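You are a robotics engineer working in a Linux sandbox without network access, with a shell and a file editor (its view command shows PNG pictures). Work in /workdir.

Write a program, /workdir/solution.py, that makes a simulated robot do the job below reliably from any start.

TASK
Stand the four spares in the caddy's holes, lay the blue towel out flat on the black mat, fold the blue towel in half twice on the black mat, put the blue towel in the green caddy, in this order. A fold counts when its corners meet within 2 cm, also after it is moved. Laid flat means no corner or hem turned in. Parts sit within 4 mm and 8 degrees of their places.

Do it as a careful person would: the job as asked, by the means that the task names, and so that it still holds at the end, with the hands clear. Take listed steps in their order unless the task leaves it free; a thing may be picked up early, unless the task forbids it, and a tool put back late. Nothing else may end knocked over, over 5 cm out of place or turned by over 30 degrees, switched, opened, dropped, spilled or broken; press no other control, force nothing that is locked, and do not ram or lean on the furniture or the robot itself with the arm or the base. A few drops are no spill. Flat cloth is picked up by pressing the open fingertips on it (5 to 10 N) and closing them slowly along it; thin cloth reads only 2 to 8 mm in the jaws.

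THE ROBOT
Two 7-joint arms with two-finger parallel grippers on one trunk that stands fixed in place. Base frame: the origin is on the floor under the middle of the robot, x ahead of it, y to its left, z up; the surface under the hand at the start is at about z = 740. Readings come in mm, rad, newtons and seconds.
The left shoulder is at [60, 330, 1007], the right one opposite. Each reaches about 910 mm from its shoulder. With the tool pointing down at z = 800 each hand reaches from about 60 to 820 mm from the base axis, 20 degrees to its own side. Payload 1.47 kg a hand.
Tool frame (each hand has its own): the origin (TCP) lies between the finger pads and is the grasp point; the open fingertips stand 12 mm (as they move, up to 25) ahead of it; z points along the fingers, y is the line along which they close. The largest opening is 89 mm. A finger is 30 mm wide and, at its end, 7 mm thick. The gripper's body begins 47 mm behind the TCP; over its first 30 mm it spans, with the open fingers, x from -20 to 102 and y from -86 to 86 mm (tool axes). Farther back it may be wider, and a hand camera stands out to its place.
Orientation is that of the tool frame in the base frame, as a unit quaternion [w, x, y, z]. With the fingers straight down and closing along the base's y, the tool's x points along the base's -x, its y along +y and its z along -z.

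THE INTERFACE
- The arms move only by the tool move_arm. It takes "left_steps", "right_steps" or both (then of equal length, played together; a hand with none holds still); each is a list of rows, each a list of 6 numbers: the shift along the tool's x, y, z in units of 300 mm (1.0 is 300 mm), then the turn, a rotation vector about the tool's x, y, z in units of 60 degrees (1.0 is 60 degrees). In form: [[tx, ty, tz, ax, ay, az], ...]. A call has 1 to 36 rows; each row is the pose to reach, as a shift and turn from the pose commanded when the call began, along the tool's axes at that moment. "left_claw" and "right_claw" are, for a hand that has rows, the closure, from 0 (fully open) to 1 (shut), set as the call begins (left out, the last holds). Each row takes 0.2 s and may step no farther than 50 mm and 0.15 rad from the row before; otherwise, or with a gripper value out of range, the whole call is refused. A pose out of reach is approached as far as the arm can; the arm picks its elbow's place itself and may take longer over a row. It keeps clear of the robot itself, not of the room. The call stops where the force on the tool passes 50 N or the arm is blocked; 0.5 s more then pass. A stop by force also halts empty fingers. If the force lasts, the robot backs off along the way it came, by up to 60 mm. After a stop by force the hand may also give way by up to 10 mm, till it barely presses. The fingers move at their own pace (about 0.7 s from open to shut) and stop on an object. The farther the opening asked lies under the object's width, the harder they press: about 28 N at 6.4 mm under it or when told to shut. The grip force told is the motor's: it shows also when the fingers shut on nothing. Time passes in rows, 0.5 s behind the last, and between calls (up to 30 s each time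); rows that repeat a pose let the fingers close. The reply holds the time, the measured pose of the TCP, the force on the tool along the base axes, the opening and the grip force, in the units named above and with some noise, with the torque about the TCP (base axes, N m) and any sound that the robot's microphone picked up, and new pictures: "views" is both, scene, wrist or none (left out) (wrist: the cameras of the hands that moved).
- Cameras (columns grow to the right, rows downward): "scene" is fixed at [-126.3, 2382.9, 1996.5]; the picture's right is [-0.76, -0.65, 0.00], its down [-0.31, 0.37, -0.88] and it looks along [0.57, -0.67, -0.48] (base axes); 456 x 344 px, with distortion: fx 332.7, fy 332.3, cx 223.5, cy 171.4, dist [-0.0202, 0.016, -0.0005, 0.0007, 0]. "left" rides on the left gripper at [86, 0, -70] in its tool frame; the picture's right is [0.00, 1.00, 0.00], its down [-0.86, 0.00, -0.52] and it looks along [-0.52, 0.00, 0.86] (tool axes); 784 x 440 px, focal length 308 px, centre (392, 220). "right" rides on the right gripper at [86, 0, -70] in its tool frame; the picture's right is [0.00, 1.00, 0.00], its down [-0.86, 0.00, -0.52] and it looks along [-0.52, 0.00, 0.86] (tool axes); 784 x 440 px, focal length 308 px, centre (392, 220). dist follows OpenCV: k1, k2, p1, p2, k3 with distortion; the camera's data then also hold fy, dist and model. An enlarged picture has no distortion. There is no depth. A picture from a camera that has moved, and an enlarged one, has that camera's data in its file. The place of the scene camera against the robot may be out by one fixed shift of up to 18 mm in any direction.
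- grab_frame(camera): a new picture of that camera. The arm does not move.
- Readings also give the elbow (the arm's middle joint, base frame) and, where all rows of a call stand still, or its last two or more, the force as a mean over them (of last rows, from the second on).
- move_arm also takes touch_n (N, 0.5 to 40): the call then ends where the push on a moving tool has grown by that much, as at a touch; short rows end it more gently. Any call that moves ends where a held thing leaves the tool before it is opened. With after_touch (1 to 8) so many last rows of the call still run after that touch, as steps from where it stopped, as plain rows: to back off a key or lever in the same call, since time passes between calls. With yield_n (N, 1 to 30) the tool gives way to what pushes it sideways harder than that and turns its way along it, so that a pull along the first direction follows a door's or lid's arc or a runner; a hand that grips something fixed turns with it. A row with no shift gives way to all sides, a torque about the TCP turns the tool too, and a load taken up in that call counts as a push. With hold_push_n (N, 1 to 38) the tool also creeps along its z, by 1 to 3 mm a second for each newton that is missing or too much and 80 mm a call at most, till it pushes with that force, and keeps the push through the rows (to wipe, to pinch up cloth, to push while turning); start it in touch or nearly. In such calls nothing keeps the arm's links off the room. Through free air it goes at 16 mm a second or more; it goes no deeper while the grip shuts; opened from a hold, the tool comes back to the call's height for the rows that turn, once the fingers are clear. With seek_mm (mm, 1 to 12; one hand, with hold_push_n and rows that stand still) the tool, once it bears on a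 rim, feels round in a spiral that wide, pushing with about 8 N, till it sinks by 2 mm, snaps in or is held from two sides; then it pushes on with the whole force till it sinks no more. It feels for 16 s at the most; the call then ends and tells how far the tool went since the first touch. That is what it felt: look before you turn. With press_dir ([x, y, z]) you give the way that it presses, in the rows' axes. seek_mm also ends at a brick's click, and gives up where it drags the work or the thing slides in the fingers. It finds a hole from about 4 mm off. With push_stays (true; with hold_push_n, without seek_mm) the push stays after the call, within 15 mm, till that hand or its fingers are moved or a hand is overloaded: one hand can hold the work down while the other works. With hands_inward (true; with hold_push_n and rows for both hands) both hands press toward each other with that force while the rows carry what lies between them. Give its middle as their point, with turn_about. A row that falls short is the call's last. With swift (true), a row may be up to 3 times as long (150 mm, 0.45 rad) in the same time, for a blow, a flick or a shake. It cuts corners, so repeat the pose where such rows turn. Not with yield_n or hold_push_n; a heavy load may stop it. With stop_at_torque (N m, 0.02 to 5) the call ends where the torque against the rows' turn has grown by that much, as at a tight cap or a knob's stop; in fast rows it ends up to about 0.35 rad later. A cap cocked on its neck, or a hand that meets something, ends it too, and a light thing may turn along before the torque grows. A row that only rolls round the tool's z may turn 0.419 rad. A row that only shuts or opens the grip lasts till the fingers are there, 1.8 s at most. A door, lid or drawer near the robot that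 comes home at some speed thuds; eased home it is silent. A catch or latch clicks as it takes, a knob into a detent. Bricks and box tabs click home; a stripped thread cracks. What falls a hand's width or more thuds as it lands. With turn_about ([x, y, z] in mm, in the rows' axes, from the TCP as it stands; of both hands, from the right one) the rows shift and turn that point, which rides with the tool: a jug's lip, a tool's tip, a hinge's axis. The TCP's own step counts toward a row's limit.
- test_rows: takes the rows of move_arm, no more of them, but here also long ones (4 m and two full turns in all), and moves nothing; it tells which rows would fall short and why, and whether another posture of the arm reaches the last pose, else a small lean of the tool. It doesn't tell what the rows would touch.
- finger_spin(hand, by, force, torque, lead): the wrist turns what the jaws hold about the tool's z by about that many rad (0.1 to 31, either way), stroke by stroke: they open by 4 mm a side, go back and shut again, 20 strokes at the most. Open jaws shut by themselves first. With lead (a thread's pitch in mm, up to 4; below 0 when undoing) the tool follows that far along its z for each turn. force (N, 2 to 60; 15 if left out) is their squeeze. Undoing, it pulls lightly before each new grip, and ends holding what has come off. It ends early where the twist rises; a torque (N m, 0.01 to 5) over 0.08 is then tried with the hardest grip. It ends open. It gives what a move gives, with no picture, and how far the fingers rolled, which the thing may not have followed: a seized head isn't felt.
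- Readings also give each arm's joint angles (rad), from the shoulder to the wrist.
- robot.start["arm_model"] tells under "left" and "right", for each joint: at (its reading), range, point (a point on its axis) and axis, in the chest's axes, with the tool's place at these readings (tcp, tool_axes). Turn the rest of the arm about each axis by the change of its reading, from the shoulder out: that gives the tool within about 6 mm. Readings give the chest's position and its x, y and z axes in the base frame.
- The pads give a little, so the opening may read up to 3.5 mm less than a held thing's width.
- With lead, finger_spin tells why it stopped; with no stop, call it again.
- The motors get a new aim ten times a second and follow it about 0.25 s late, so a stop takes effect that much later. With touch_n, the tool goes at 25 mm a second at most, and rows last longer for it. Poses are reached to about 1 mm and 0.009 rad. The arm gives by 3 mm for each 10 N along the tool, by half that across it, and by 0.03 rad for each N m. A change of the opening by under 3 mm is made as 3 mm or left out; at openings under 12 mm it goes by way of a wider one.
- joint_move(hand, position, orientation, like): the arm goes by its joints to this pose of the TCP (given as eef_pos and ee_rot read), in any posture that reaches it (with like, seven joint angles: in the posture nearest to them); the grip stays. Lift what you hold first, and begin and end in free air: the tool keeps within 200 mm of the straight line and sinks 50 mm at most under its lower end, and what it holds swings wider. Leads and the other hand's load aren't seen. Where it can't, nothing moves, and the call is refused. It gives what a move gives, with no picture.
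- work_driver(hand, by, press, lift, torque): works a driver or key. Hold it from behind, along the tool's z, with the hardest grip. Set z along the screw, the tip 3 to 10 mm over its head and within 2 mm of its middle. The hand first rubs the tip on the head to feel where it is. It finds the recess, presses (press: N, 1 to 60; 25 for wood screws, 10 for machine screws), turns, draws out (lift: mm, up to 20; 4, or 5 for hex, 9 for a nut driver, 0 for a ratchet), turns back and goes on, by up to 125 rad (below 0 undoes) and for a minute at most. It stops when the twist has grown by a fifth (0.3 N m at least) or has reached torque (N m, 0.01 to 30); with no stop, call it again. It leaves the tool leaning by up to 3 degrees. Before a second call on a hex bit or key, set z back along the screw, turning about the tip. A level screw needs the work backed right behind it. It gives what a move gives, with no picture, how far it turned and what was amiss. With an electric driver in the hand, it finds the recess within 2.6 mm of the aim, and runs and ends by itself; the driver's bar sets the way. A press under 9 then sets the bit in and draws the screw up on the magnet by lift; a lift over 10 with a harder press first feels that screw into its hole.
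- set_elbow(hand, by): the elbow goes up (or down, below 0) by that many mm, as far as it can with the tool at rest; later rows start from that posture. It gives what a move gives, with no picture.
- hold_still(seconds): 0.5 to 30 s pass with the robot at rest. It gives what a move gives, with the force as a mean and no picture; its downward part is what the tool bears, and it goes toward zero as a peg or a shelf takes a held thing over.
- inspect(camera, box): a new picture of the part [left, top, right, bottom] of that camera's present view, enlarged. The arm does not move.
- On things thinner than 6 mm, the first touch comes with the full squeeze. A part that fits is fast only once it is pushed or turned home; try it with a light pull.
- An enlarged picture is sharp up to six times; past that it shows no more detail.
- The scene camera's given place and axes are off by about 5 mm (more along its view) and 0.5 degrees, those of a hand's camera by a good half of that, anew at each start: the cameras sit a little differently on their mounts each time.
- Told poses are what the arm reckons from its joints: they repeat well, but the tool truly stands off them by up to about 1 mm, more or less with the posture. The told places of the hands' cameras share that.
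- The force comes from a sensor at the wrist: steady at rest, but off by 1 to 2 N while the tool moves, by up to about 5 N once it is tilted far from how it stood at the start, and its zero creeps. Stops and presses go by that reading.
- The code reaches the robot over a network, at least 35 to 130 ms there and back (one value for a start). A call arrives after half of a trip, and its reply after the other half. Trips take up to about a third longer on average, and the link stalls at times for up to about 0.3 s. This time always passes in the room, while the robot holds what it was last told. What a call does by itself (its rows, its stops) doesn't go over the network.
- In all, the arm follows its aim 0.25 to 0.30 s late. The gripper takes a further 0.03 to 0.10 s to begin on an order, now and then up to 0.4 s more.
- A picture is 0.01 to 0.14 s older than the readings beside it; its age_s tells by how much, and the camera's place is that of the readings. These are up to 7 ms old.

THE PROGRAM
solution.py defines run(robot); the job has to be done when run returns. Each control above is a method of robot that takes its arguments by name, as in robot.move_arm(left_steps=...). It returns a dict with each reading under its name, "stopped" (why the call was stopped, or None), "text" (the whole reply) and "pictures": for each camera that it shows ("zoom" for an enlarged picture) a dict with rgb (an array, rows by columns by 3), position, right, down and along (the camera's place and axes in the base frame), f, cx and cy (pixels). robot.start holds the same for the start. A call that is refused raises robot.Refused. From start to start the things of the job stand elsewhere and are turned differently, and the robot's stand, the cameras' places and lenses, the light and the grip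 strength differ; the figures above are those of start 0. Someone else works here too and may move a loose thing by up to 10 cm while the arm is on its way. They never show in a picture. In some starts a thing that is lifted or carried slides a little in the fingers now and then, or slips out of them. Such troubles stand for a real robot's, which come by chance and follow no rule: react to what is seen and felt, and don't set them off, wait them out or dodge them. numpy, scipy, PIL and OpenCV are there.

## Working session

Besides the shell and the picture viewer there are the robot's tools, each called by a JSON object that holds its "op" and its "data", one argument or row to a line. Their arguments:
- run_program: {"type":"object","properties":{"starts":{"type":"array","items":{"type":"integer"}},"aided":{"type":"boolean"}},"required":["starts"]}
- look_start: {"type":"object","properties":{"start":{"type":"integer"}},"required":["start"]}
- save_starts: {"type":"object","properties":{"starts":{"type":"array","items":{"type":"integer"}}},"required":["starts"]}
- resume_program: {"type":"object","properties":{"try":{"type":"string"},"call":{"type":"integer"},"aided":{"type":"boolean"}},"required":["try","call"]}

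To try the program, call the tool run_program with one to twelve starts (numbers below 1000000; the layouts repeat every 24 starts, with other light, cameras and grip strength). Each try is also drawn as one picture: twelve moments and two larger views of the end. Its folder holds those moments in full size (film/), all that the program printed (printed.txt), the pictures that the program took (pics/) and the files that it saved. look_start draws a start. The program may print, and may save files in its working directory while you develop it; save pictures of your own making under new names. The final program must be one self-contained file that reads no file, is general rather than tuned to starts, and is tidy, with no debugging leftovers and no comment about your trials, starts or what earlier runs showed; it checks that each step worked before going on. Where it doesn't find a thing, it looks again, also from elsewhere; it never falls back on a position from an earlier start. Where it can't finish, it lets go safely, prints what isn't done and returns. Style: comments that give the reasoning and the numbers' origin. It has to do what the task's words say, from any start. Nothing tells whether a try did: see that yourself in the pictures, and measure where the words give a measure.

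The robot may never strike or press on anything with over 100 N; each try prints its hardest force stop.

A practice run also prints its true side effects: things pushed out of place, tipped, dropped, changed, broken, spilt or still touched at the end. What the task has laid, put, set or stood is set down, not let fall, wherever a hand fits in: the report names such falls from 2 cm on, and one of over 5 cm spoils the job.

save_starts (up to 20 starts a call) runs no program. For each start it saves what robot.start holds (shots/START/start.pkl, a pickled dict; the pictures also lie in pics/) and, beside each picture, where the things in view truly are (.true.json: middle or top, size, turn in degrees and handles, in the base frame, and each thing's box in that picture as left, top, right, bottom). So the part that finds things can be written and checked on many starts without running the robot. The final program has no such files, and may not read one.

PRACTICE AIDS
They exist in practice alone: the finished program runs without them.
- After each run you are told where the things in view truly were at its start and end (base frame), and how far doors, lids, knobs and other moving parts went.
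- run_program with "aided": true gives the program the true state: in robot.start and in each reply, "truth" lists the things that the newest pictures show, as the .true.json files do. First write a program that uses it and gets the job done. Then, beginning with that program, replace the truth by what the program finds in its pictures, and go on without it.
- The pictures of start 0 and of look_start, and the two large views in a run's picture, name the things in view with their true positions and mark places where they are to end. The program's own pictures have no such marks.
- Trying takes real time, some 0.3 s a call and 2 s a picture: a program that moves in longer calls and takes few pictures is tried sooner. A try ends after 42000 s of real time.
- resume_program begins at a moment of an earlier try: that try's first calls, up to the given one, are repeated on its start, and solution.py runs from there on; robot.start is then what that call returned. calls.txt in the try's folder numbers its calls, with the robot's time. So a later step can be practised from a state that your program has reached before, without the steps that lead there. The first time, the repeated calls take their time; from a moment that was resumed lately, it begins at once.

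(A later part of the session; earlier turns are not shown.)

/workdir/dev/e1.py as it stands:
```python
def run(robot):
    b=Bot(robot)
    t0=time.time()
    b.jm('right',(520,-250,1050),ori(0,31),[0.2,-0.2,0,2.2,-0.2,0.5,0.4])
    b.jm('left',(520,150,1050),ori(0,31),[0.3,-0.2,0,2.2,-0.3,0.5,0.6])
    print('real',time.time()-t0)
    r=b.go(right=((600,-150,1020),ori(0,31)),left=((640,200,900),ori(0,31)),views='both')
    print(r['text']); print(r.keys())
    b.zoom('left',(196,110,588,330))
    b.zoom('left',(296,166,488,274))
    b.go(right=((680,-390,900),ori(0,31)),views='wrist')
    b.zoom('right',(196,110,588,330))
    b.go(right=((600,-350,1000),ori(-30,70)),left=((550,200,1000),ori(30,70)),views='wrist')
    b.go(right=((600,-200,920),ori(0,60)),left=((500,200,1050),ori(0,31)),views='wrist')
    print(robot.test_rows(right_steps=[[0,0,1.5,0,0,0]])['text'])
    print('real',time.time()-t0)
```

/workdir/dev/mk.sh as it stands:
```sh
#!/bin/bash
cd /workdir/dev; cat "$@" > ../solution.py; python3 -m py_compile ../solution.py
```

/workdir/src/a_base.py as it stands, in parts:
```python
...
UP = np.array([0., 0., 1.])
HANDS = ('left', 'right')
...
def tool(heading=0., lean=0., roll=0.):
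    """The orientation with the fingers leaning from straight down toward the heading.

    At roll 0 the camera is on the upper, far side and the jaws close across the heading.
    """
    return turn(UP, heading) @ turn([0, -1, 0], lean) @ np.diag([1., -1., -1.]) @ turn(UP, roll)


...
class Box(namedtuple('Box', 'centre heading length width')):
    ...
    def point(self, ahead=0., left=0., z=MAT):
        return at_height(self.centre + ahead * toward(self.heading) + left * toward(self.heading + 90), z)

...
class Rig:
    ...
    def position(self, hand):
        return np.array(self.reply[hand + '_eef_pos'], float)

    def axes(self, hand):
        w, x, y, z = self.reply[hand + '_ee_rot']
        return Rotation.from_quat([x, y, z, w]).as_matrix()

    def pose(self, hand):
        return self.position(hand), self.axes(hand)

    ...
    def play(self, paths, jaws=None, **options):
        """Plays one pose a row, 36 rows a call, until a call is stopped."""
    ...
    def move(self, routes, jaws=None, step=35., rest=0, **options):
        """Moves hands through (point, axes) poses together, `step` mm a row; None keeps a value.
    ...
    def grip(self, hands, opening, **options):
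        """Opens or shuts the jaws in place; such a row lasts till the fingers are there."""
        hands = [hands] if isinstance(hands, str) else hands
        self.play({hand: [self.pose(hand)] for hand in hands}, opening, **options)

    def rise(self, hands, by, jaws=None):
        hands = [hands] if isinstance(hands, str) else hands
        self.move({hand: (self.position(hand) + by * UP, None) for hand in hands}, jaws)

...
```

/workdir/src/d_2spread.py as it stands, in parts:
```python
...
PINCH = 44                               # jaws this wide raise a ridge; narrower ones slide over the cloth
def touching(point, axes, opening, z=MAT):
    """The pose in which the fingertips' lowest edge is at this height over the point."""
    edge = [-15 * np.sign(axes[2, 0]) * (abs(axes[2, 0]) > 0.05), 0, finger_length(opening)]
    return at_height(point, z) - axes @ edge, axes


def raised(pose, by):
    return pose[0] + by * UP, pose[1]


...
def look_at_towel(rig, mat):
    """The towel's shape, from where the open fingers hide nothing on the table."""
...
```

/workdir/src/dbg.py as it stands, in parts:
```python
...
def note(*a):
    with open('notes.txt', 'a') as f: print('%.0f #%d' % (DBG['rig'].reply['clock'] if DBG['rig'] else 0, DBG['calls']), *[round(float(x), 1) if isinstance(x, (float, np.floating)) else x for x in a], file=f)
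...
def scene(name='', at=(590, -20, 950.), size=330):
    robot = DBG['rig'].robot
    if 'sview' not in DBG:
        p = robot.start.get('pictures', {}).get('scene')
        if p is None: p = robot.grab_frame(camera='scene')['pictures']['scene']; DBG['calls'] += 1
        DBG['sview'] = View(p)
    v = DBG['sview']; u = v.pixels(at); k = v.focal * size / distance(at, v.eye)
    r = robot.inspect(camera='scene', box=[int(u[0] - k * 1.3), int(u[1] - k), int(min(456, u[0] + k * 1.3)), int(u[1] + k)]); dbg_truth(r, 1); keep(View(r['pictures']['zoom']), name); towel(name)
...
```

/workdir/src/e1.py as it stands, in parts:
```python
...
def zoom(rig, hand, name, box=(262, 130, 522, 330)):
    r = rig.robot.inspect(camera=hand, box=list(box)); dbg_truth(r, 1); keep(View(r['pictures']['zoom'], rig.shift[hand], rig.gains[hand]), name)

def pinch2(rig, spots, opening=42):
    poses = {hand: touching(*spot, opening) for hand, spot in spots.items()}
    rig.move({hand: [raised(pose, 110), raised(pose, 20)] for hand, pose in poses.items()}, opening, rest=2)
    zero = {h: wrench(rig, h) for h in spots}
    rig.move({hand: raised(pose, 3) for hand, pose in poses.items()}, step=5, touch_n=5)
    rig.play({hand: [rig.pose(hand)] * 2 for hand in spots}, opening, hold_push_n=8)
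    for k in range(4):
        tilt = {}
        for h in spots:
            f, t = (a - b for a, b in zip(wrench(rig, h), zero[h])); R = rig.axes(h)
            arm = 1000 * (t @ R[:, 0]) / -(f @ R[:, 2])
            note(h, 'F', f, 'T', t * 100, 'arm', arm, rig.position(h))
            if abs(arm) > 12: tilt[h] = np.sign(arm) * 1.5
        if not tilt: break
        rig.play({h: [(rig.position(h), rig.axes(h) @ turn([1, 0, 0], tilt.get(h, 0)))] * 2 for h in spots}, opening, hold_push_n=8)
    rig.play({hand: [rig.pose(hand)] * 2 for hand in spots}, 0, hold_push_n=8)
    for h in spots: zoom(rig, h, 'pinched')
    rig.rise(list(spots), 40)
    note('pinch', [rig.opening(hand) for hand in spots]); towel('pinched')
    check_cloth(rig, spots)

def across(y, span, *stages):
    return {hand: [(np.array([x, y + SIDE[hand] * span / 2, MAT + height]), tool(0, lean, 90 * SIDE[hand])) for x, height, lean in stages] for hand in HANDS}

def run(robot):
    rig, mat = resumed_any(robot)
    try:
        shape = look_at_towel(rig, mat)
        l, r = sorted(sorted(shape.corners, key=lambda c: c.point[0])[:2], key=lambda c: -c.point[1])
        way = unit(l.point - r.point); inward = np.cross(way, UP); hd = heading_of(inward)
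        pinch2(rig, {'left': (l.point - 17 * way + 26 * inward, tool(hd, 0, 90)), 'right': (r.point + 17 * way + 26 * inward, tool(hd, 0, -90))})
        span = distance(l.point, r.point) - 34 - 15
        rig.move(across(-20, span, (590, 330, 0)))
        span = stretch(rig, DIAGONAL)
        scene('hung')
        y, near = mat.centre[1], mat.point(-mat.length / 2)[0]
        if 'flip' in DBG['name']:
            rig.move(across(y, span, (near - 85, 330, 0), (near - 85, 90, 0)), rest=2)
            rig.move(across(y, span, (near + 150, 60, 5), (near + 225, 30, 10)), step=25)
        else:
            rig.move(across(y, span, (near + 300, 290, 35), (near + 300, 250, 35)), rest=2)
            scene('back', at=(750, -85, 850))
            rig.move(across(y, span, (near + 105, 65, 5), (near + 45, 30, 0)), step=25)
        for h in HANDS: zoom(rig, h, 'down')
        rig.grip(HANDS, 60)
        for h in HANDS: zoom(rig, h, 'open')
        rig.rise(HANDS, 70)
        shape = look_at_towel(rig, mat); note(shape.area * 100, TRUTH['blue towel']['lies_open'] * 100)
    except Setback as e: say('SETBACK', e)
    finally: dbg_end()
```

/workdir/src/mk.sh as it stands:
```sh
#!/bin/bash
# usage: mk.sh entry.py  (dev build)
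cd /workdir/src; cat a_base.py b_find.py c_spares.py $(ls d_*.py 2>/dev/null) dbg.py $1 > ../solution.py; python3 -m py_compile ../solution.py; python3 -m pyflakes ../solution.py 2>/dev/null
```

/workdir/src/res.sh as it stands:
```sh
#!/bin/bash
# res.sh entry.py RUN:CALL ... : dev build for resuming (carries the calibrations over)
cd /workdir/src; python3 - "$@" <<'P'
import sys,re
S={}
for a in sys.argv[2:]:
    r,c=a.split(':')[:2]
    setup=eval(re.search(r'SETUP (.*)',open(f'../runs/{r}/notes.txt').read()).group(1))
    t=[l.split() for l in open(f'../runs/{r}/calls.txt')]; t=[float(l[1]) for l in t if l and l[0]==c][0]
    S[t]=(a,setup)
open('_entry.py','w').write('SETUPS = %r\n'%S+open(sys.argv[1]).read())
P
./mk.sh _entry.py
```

View /tmp/a.png

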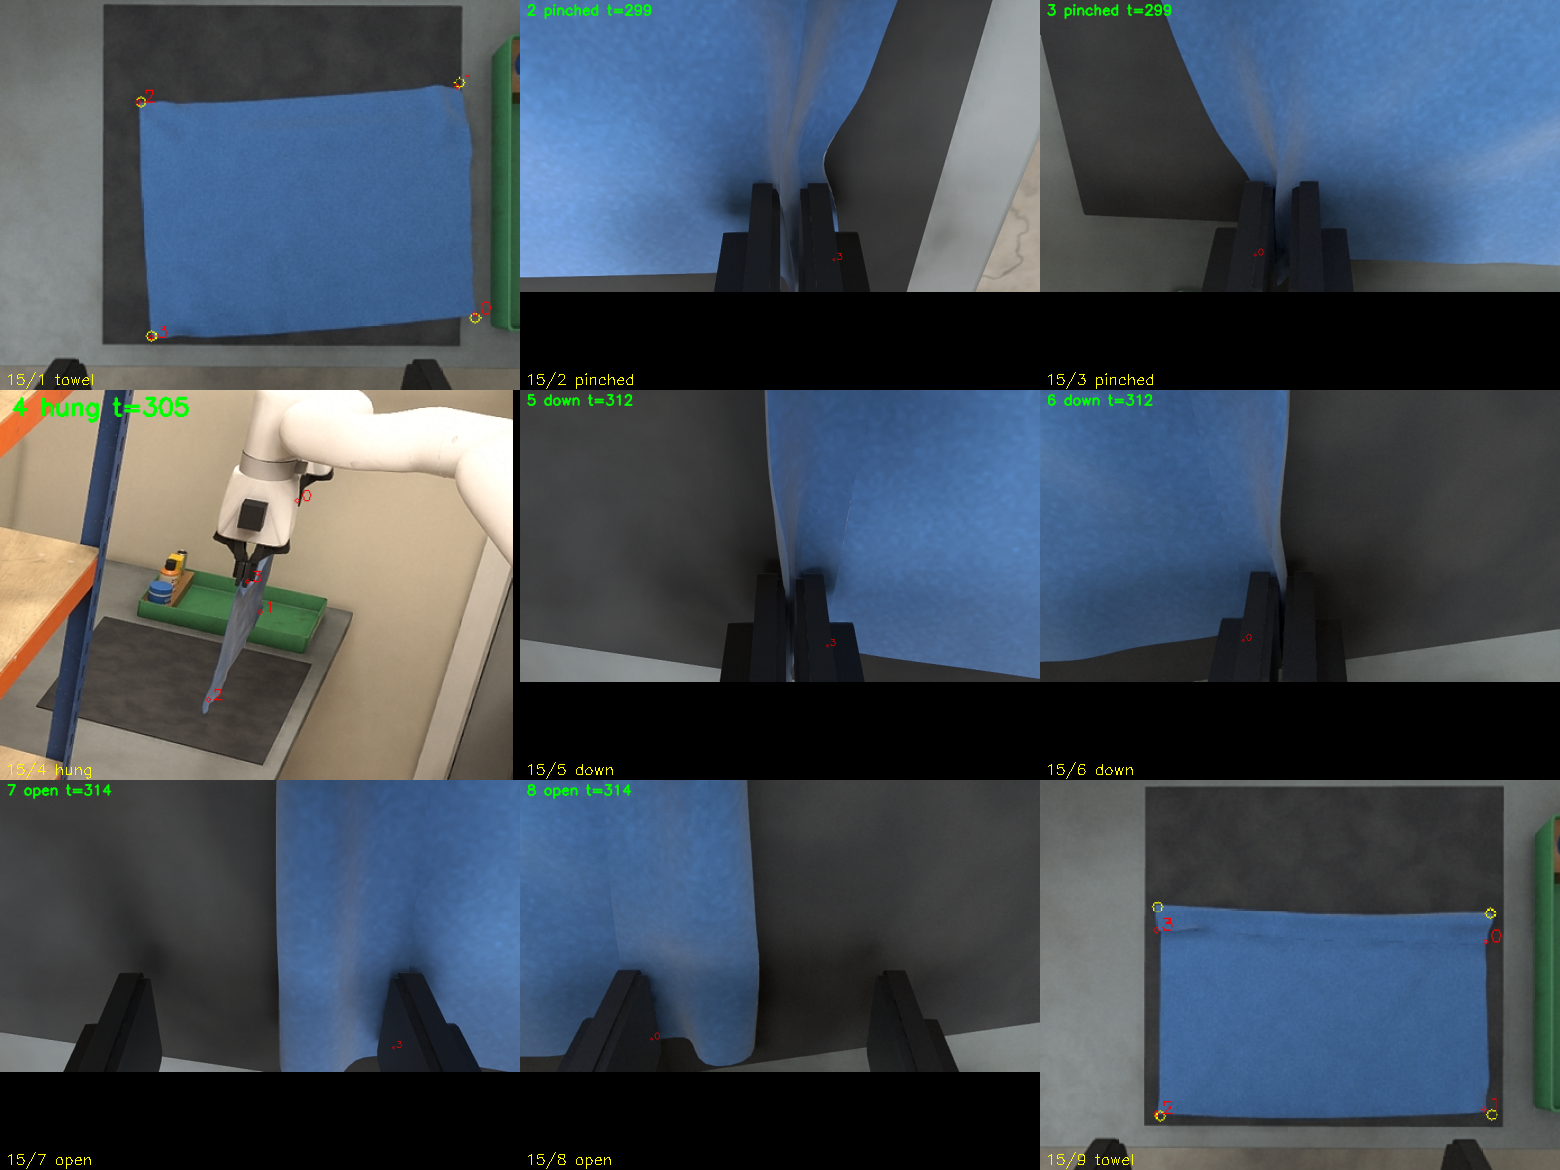

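```bash
cd /workdir/src; python3 - <<'P'
s=open('e1.py').read()
s=s.replace("tilt[h] = np.sign(arm) * 1.5","tilt[h] = np.sign(arm) * (1.2, 0.6, 0.4, 0.3)[k]").replace("    for h in spots: zoom(rig, h, 'pinched')\n","")
s=s.replace('''        rig.grip(HANDS, 60)
''','''        if 'rev' in DBG['name']:
            rig.move({hand: (rig.position(hand) - 12 * UP, None) for hand in HANDS}, step=4, touch_n=3)
            rig.play({hand: [rig.pose(hand)] * 2 for hand in HANDS}, hold_push_n=4)
            rig.play({hand: [(rig.position(hand) - [out, 0, 0], rig.axes(hand)) for out in (10, 20, 22)] for hand in HANDS}, PINCH, hold_push_n=4)
        else: rig.grip(HANDS, 60)
''')
open('e1.py','w').write(s)
P
./res.sh e1.py 056_start15:175:backrev
```

```text
(no output)
```

{"op": "resume_program", "data": {
  "try": "056_start15",
  "call": 175,
  "aided": true
}}

```text
start 15: the program ran to its end; ended at 320 s after 29 calls; force stops 0; side effects: none; picture: runs/059_start15/film.png
truly, at the start (base frame, mm): grease pot middle [712.0, -32.0, 770.0], turned -89.0 degrees; oil phial middle [611.0, -135.0, 785.0], turned -79.0 degrees; plug carton middle [726.0, -142.0, 780.0], turned -99.0 degrees; tube spanner middle [703.0, -223.0, 778.0], turned -125.0 degrees; blue towel middle [727.0, 218.0, 759.0], its own corners [[699.0, 221.0, 741.0], [672.0, 152.0, 765.0], [665.0, 182.0, 772.0], [830.0, 277.0, 741.0]], 23% lying open; black mat top [690.0, -85.0, 743.0], turned -90.0 degrees; green caddy top [648.0, -405.0, 744.0], turned -90.0 degrees; green caddy middle [675.0, -405.0, 757.0], turned -90.0 degrees
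truly, at the end (base frame, mm): grease pot middle [796.0, -342.0, 771.0], turned -99.0 degrees; oil phial middle [796.0, -392.0, 786.0], turned -88.0 degrees; plug carton middle [796.0, -434.0, 781.0], turned -90.0 degrees; tube spanner middle [795.0, -473.0, 779.0], turned -144.0 degrees; blue towel middle [646.0, -85.0, 745.0], its own corners [[549.0, -260.0, 744.0], [765.0, -261.0, 744.0], [769.0, 93.0, 744.0], [559.0, 82.0, 744.0]], 89% lying open; black mat top [690.0, -85.0, 743.0], turned -90.0 degrees; green caddy top [648.0, -405.0, 744.0], turned -90.0 degrees
320 real 136.9
```

```bash
cd /workdir/dev; cat ../runs/059_start15/notes.txt | cut -c1-130 | tail -n +3; python3 tc.py 059 . 3 420 2:
```

```text
289 #7 left F [-3.2  2.3  9.1] T [ 5. 19. -2.] arm -20.5 [542.1  38.6 768.1]
289 #7 right F [-2.   0.3  7.5] T [-1.  7.  0.] arm 9.4 [ 560.8 -276.7  768. ]
290 #8 left F [-0.9  2.1  7.7] T [ 5. -4.  4.] arm 5.6 [543.   38.8 768. ]
290 #8 right F [-0.4  0.1  6.6] T [2. 7. 0.] arm 10.4 [ 561.6 -276.8  768.1]
298 #10 pinch [2.2, 3.0]
298 #10 TOWEL pinched [[552, -293, 769], [772, -277, 744], [755, 73, 744], [530, 54, 771]] 790
302 #12 span 327.7 [2.2, 3.0] [-0.1, -2.2, -0.4] [0.2, 2.1, 0.0]
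302 #14 TOWEL hung [[582, -196, 1039], [597, -188, 832], [601, 158, 829], [583, 161, 1037]] 1060
305 #16 TOWEL back [[817, -261, 959], [852, -257, 762], [855, 92, 761], [819, 89, 960]] 983
320 #29 TOWEL  [[549, -260, 744], [765, -261, 744], [769, 93, 744], [559, 82, 744]] 765
320 #29 94.0 89.0
6
```

View /tmp/a.png

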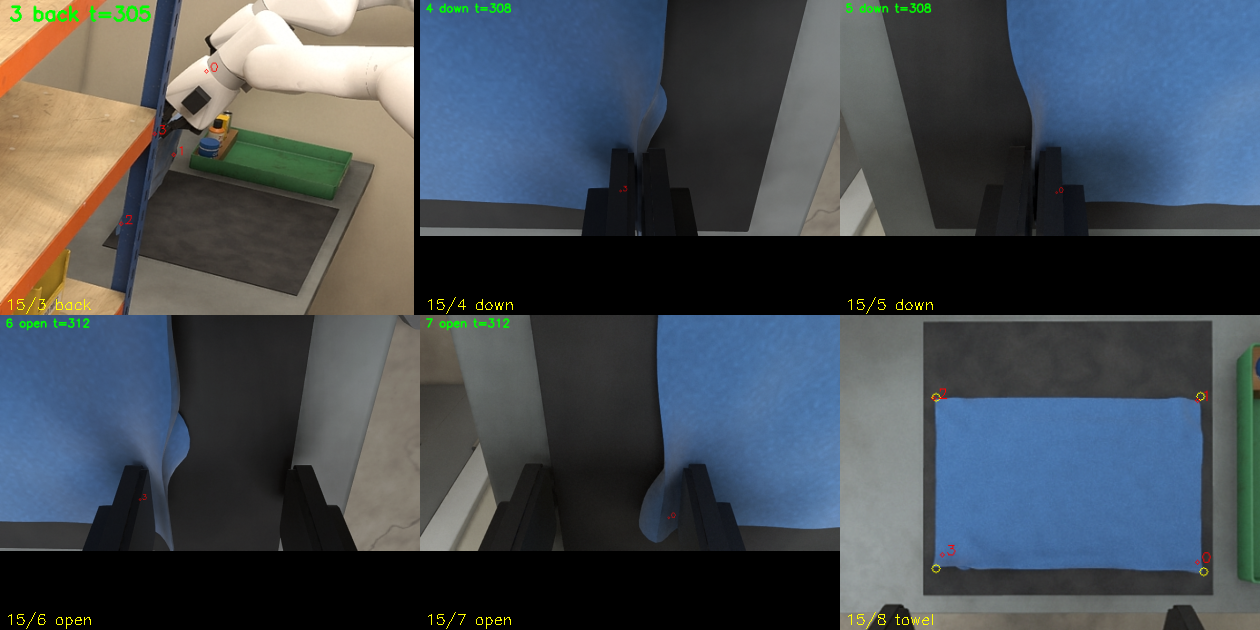

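```bash
cd /workdir/src; python3 - <<'P'
s=open('e1.py').read()
s=s.replace("            scene('back', at=(750, -85, 850))\n","")
s=s.replace("rig.move(across(y, span, (near + 105, 65, 5), (near + 45, 30, 0)), step=25)","""rig.move(across(y, span, (near + 105, 90, 5), (near + 45, 55, -25)), step=25)
            for h in HANDS: zoom(rig, h, 'high')
            rig.move(across(y, span, (near + 52, 36, -20), (near + 62, 29, 3)), step=10)""")
s=s.replace("for out in (10, 20, 22)","for out in (10, 20, 30, 40, 48)")
open('e1.py','w').write(s)
P
./res.sh e1.py 056_start15:175:backrev
```

```text
(no output)
```

{"op": "resume_program", "data": {
  "try": "056_start15",
  "call": 175,
  "aided": true
}}

```text
start 15: the program ran to its end; ended at 324 s after 31 calls; force stops 0; side effects: none; picture: runs/060_start15/film.png
truly, at the start (base frame, mm): grease pot middle [712.0, -32.0, 770.0], turned -89.0 degrees; oil phial middle [611.0, -135.0, 785.0], turned -79.0 degrees; plug carton middle [726.0, -142.0, 780.0], turned -99.0 degrees; tube spanner middle [703.0, -223.0, 778.0], turned -125.0 degrees; blue towel middle [727.0, 218.0, 759.0], its own corners [[699.0, 221.0, 741.0], [672.0, 152.0, 765.0], [665.0, 182.0, 772.0], [830.0, 277.0, 741.0]], 23% lying open; black mat top [690.0, -85.0, 743.0], turned -90.0 degrees; green caddy top [648.0, -405.0, 744.0], turned -90.0 degrees; green caddy middle [675.0, -405.0, 757.0], turned -90.0 degrees
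truly, at the end (base frame, mm): grease pot middle [796.0, -342.0, 771.0], turned -99.0 degrees; oil phial middle [796.0, -392.0, 786.0], turned -88.0 degrees; plug carton middle [796.0, -434.0, 781.0], turned -90.0 degrees; tube spanner middle [795.0, -473.0, 779.0], turned -144.0 degrees; blue towel middle [629.0, -85.0, 746.0], its own corners [[506.0, -258.0, 745.0], [750.0, -259.0, 744.0], [751.0, 93.0, 744.0], [531.0, 88.0, 744.0]], 89% lying open; black mat top [690.0, -85.0, 743.0], turned -90.0 degrees; green caddy top [648.0, -405.0, 744.0], turned -90.0 degrees
324 real 148.3
```

```bash
cd /workdir/dev; cat ../runs/060_start15/notes.txt | cut -c1-130 | tail -n 2; python3 tc.py 060 . 4 420 2:
```

```text
324 #31 TOWEL  [[506, -258, 745], [750, -259, 744], [751, 93, 744], [531, 88, 744]] 769
324 #31 92.9 89.0
8
```

View /tmp/a.png

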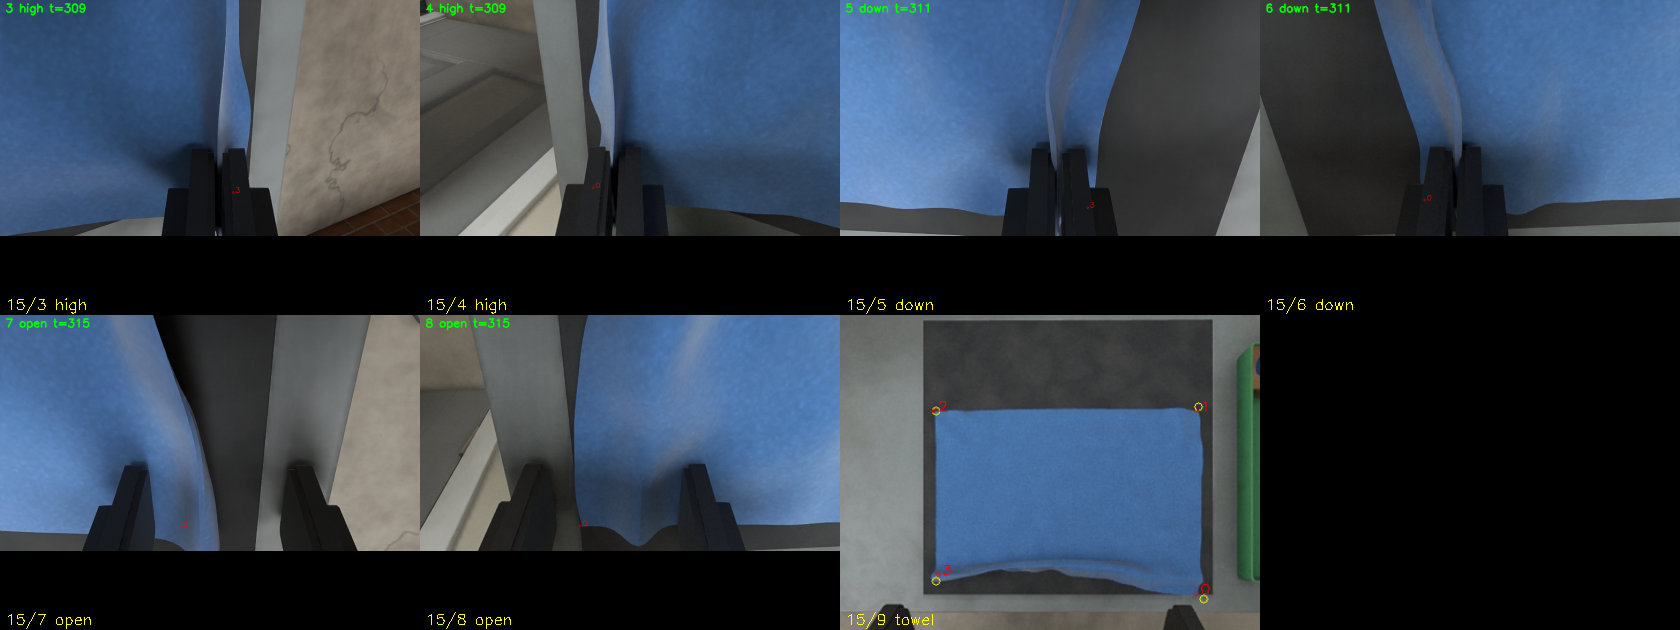

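```bash
cd /workdir/src; python3 - <<'P'
s=open('e1.py').read()
a=s.index("            rig.move(across(y, span, (near + 105, 90, 5)"); b=s.index("        shape = look_at_towel(rig, mat); note(")
s=s[:a]+'''            rig.move(across(y, span, (near + 105, 80, 5), (near - 55, 55, 0), (near - 55, 26, 0)), step=25)
        for h in HANDS: zoom(rig, h, 'down')
        rig.grip(HANDS, 30)
        rig.rise(HANDS, 70)
        shape = look_at_towel(rig, mat)
        l, r = sorted(sorted(shape.corners, key=lambda c: -c.point[0])[:2], key=lambda c: -c.point[1])
        drag(rig, {'left': l.point + [-12, -36, 0], 'right': r.point + [-12, 36, 0]}, np.array([near + 275 - l.point[0], 0, 0]))
'''+s[b:]
s=s.replace("def run(robot):",'''def drag(rig, spots, shift):
    axes = tool(0, 15)
    poses = {hand: touching(spot, axes, PINCH) for hand, spot in spots.items()}
    rig.move({hand: [raised(pose, 110), raised(pose, 20)] for hand, pose in poses.items()}, PINCH)
    rig.move({hand: raised(pose, 3) for hand, pose in poses.items()}, step=5, touch_n=4)
    down = (axes.T @ -UP).tolist()
    rig.play({hand: [rig.pose(hand)] * 2 for hand in spots}, hold_push_n=4, press_dir=down)
    rig.move({hand: (rig.position(hand) + shift, None) for hand in spots}, step=12, hold_push_n=4, press_dir=down)
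    note('dragged', [(rig.position(h), rig.reply[h + '_ft_force']) for h in spots], rig.stopped)
    rig.rise(list(spots), 70)

def run(robot):''')
open('e1.py','w').write(s)
P
./res.sh e1.py 056_start15:175:edge
```

```text
(no output)
```

{"op": "resume_program", "data": {
  "try": "056_start15",
  "call": 175,
  "aided": true
}}

```text
start 15: the program ran to its end; ended at 337 s after 33 calls; force stops 0; side effects: none; picture: runs/061_start15/film.png
truly, at the start (base frame, mm): grease pot middle [712.0, -32.0, 770.0], turned -89.0 degrees; oil phial middle [611.0, -135.0, 785.0], turned -79.0 degrees; plug carton middle [726.0, -142.0, 780.0], turned -99.0 degrees; tube spanner middle [703.0, -223.0, 778.0], turned -125.0 degrees; blue towel middle [727.0, 218.0, 759.0], its own corners [[699.0, 221.0, 741.0], [672.0, 152.0, 765.0], [665.0, 182.0, 772.0], [830.0, 277.0, 741.0]], 23% lying open; black mat top [690.0, -85.0, 743.0], turned -90.0 degrees; green caddy top [648.0, -405.0, 744.0], turned -90.0 degrees; green caddy middle [675.0, -405.0, 757.0], turned -90.0 degrees
truly, at the end (base frame, mm): grease pot middle [796.0, -342.0, 771.0], turned -99.0 degrees; oil phial middle [796.0, -392.0, 786.0], turned -88.0 degrees; plug carton middle [796.0, -434.0, 781.0], turned -90.0 degrees; tube spanner middle [795.0, -473.0, 779.0], turned -144.0 degrees; blue towel middle [652.0, -85.0, 744.0], its own corners [[529.0, -261.0, 754.0], [777.0, -258.0, 744.0], [780.0, 94.0, 744.0], [525.0, 86.0, 744.0]], 99% lying open; black mat top [690.0, -85.0, 743.0], turned -90.0 degrees; green caddy top [648.0, -405.0, 744.0], turned -90.0 degrees
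337 real 153.3
```

```bash
cd /workdir/dev; cat ../runs/061_start15/notes.txt | cut -c1-230 | tail -n 4; python3 tc.py 061 . 4 420 2:
```

```text
319 #24 TOWEL  [[465, -259, 682], [665, -258, 744], [666, 95, 744], [474, 85, 677]] 750
328 #28 dragged [(array([775.4,  55.5, 770.6]), [-3.3, 0.1, 4.4]), (array([ 778. , -225.5,  770.3]), [-3.3, -0.3, 4.7])] None
337 #33 TOWEL  [[529, -261, 754], [777, -258, 744], [780, 94, 744], [525, 86, 744]] 754
337 #33 104.0 99.0
4
```

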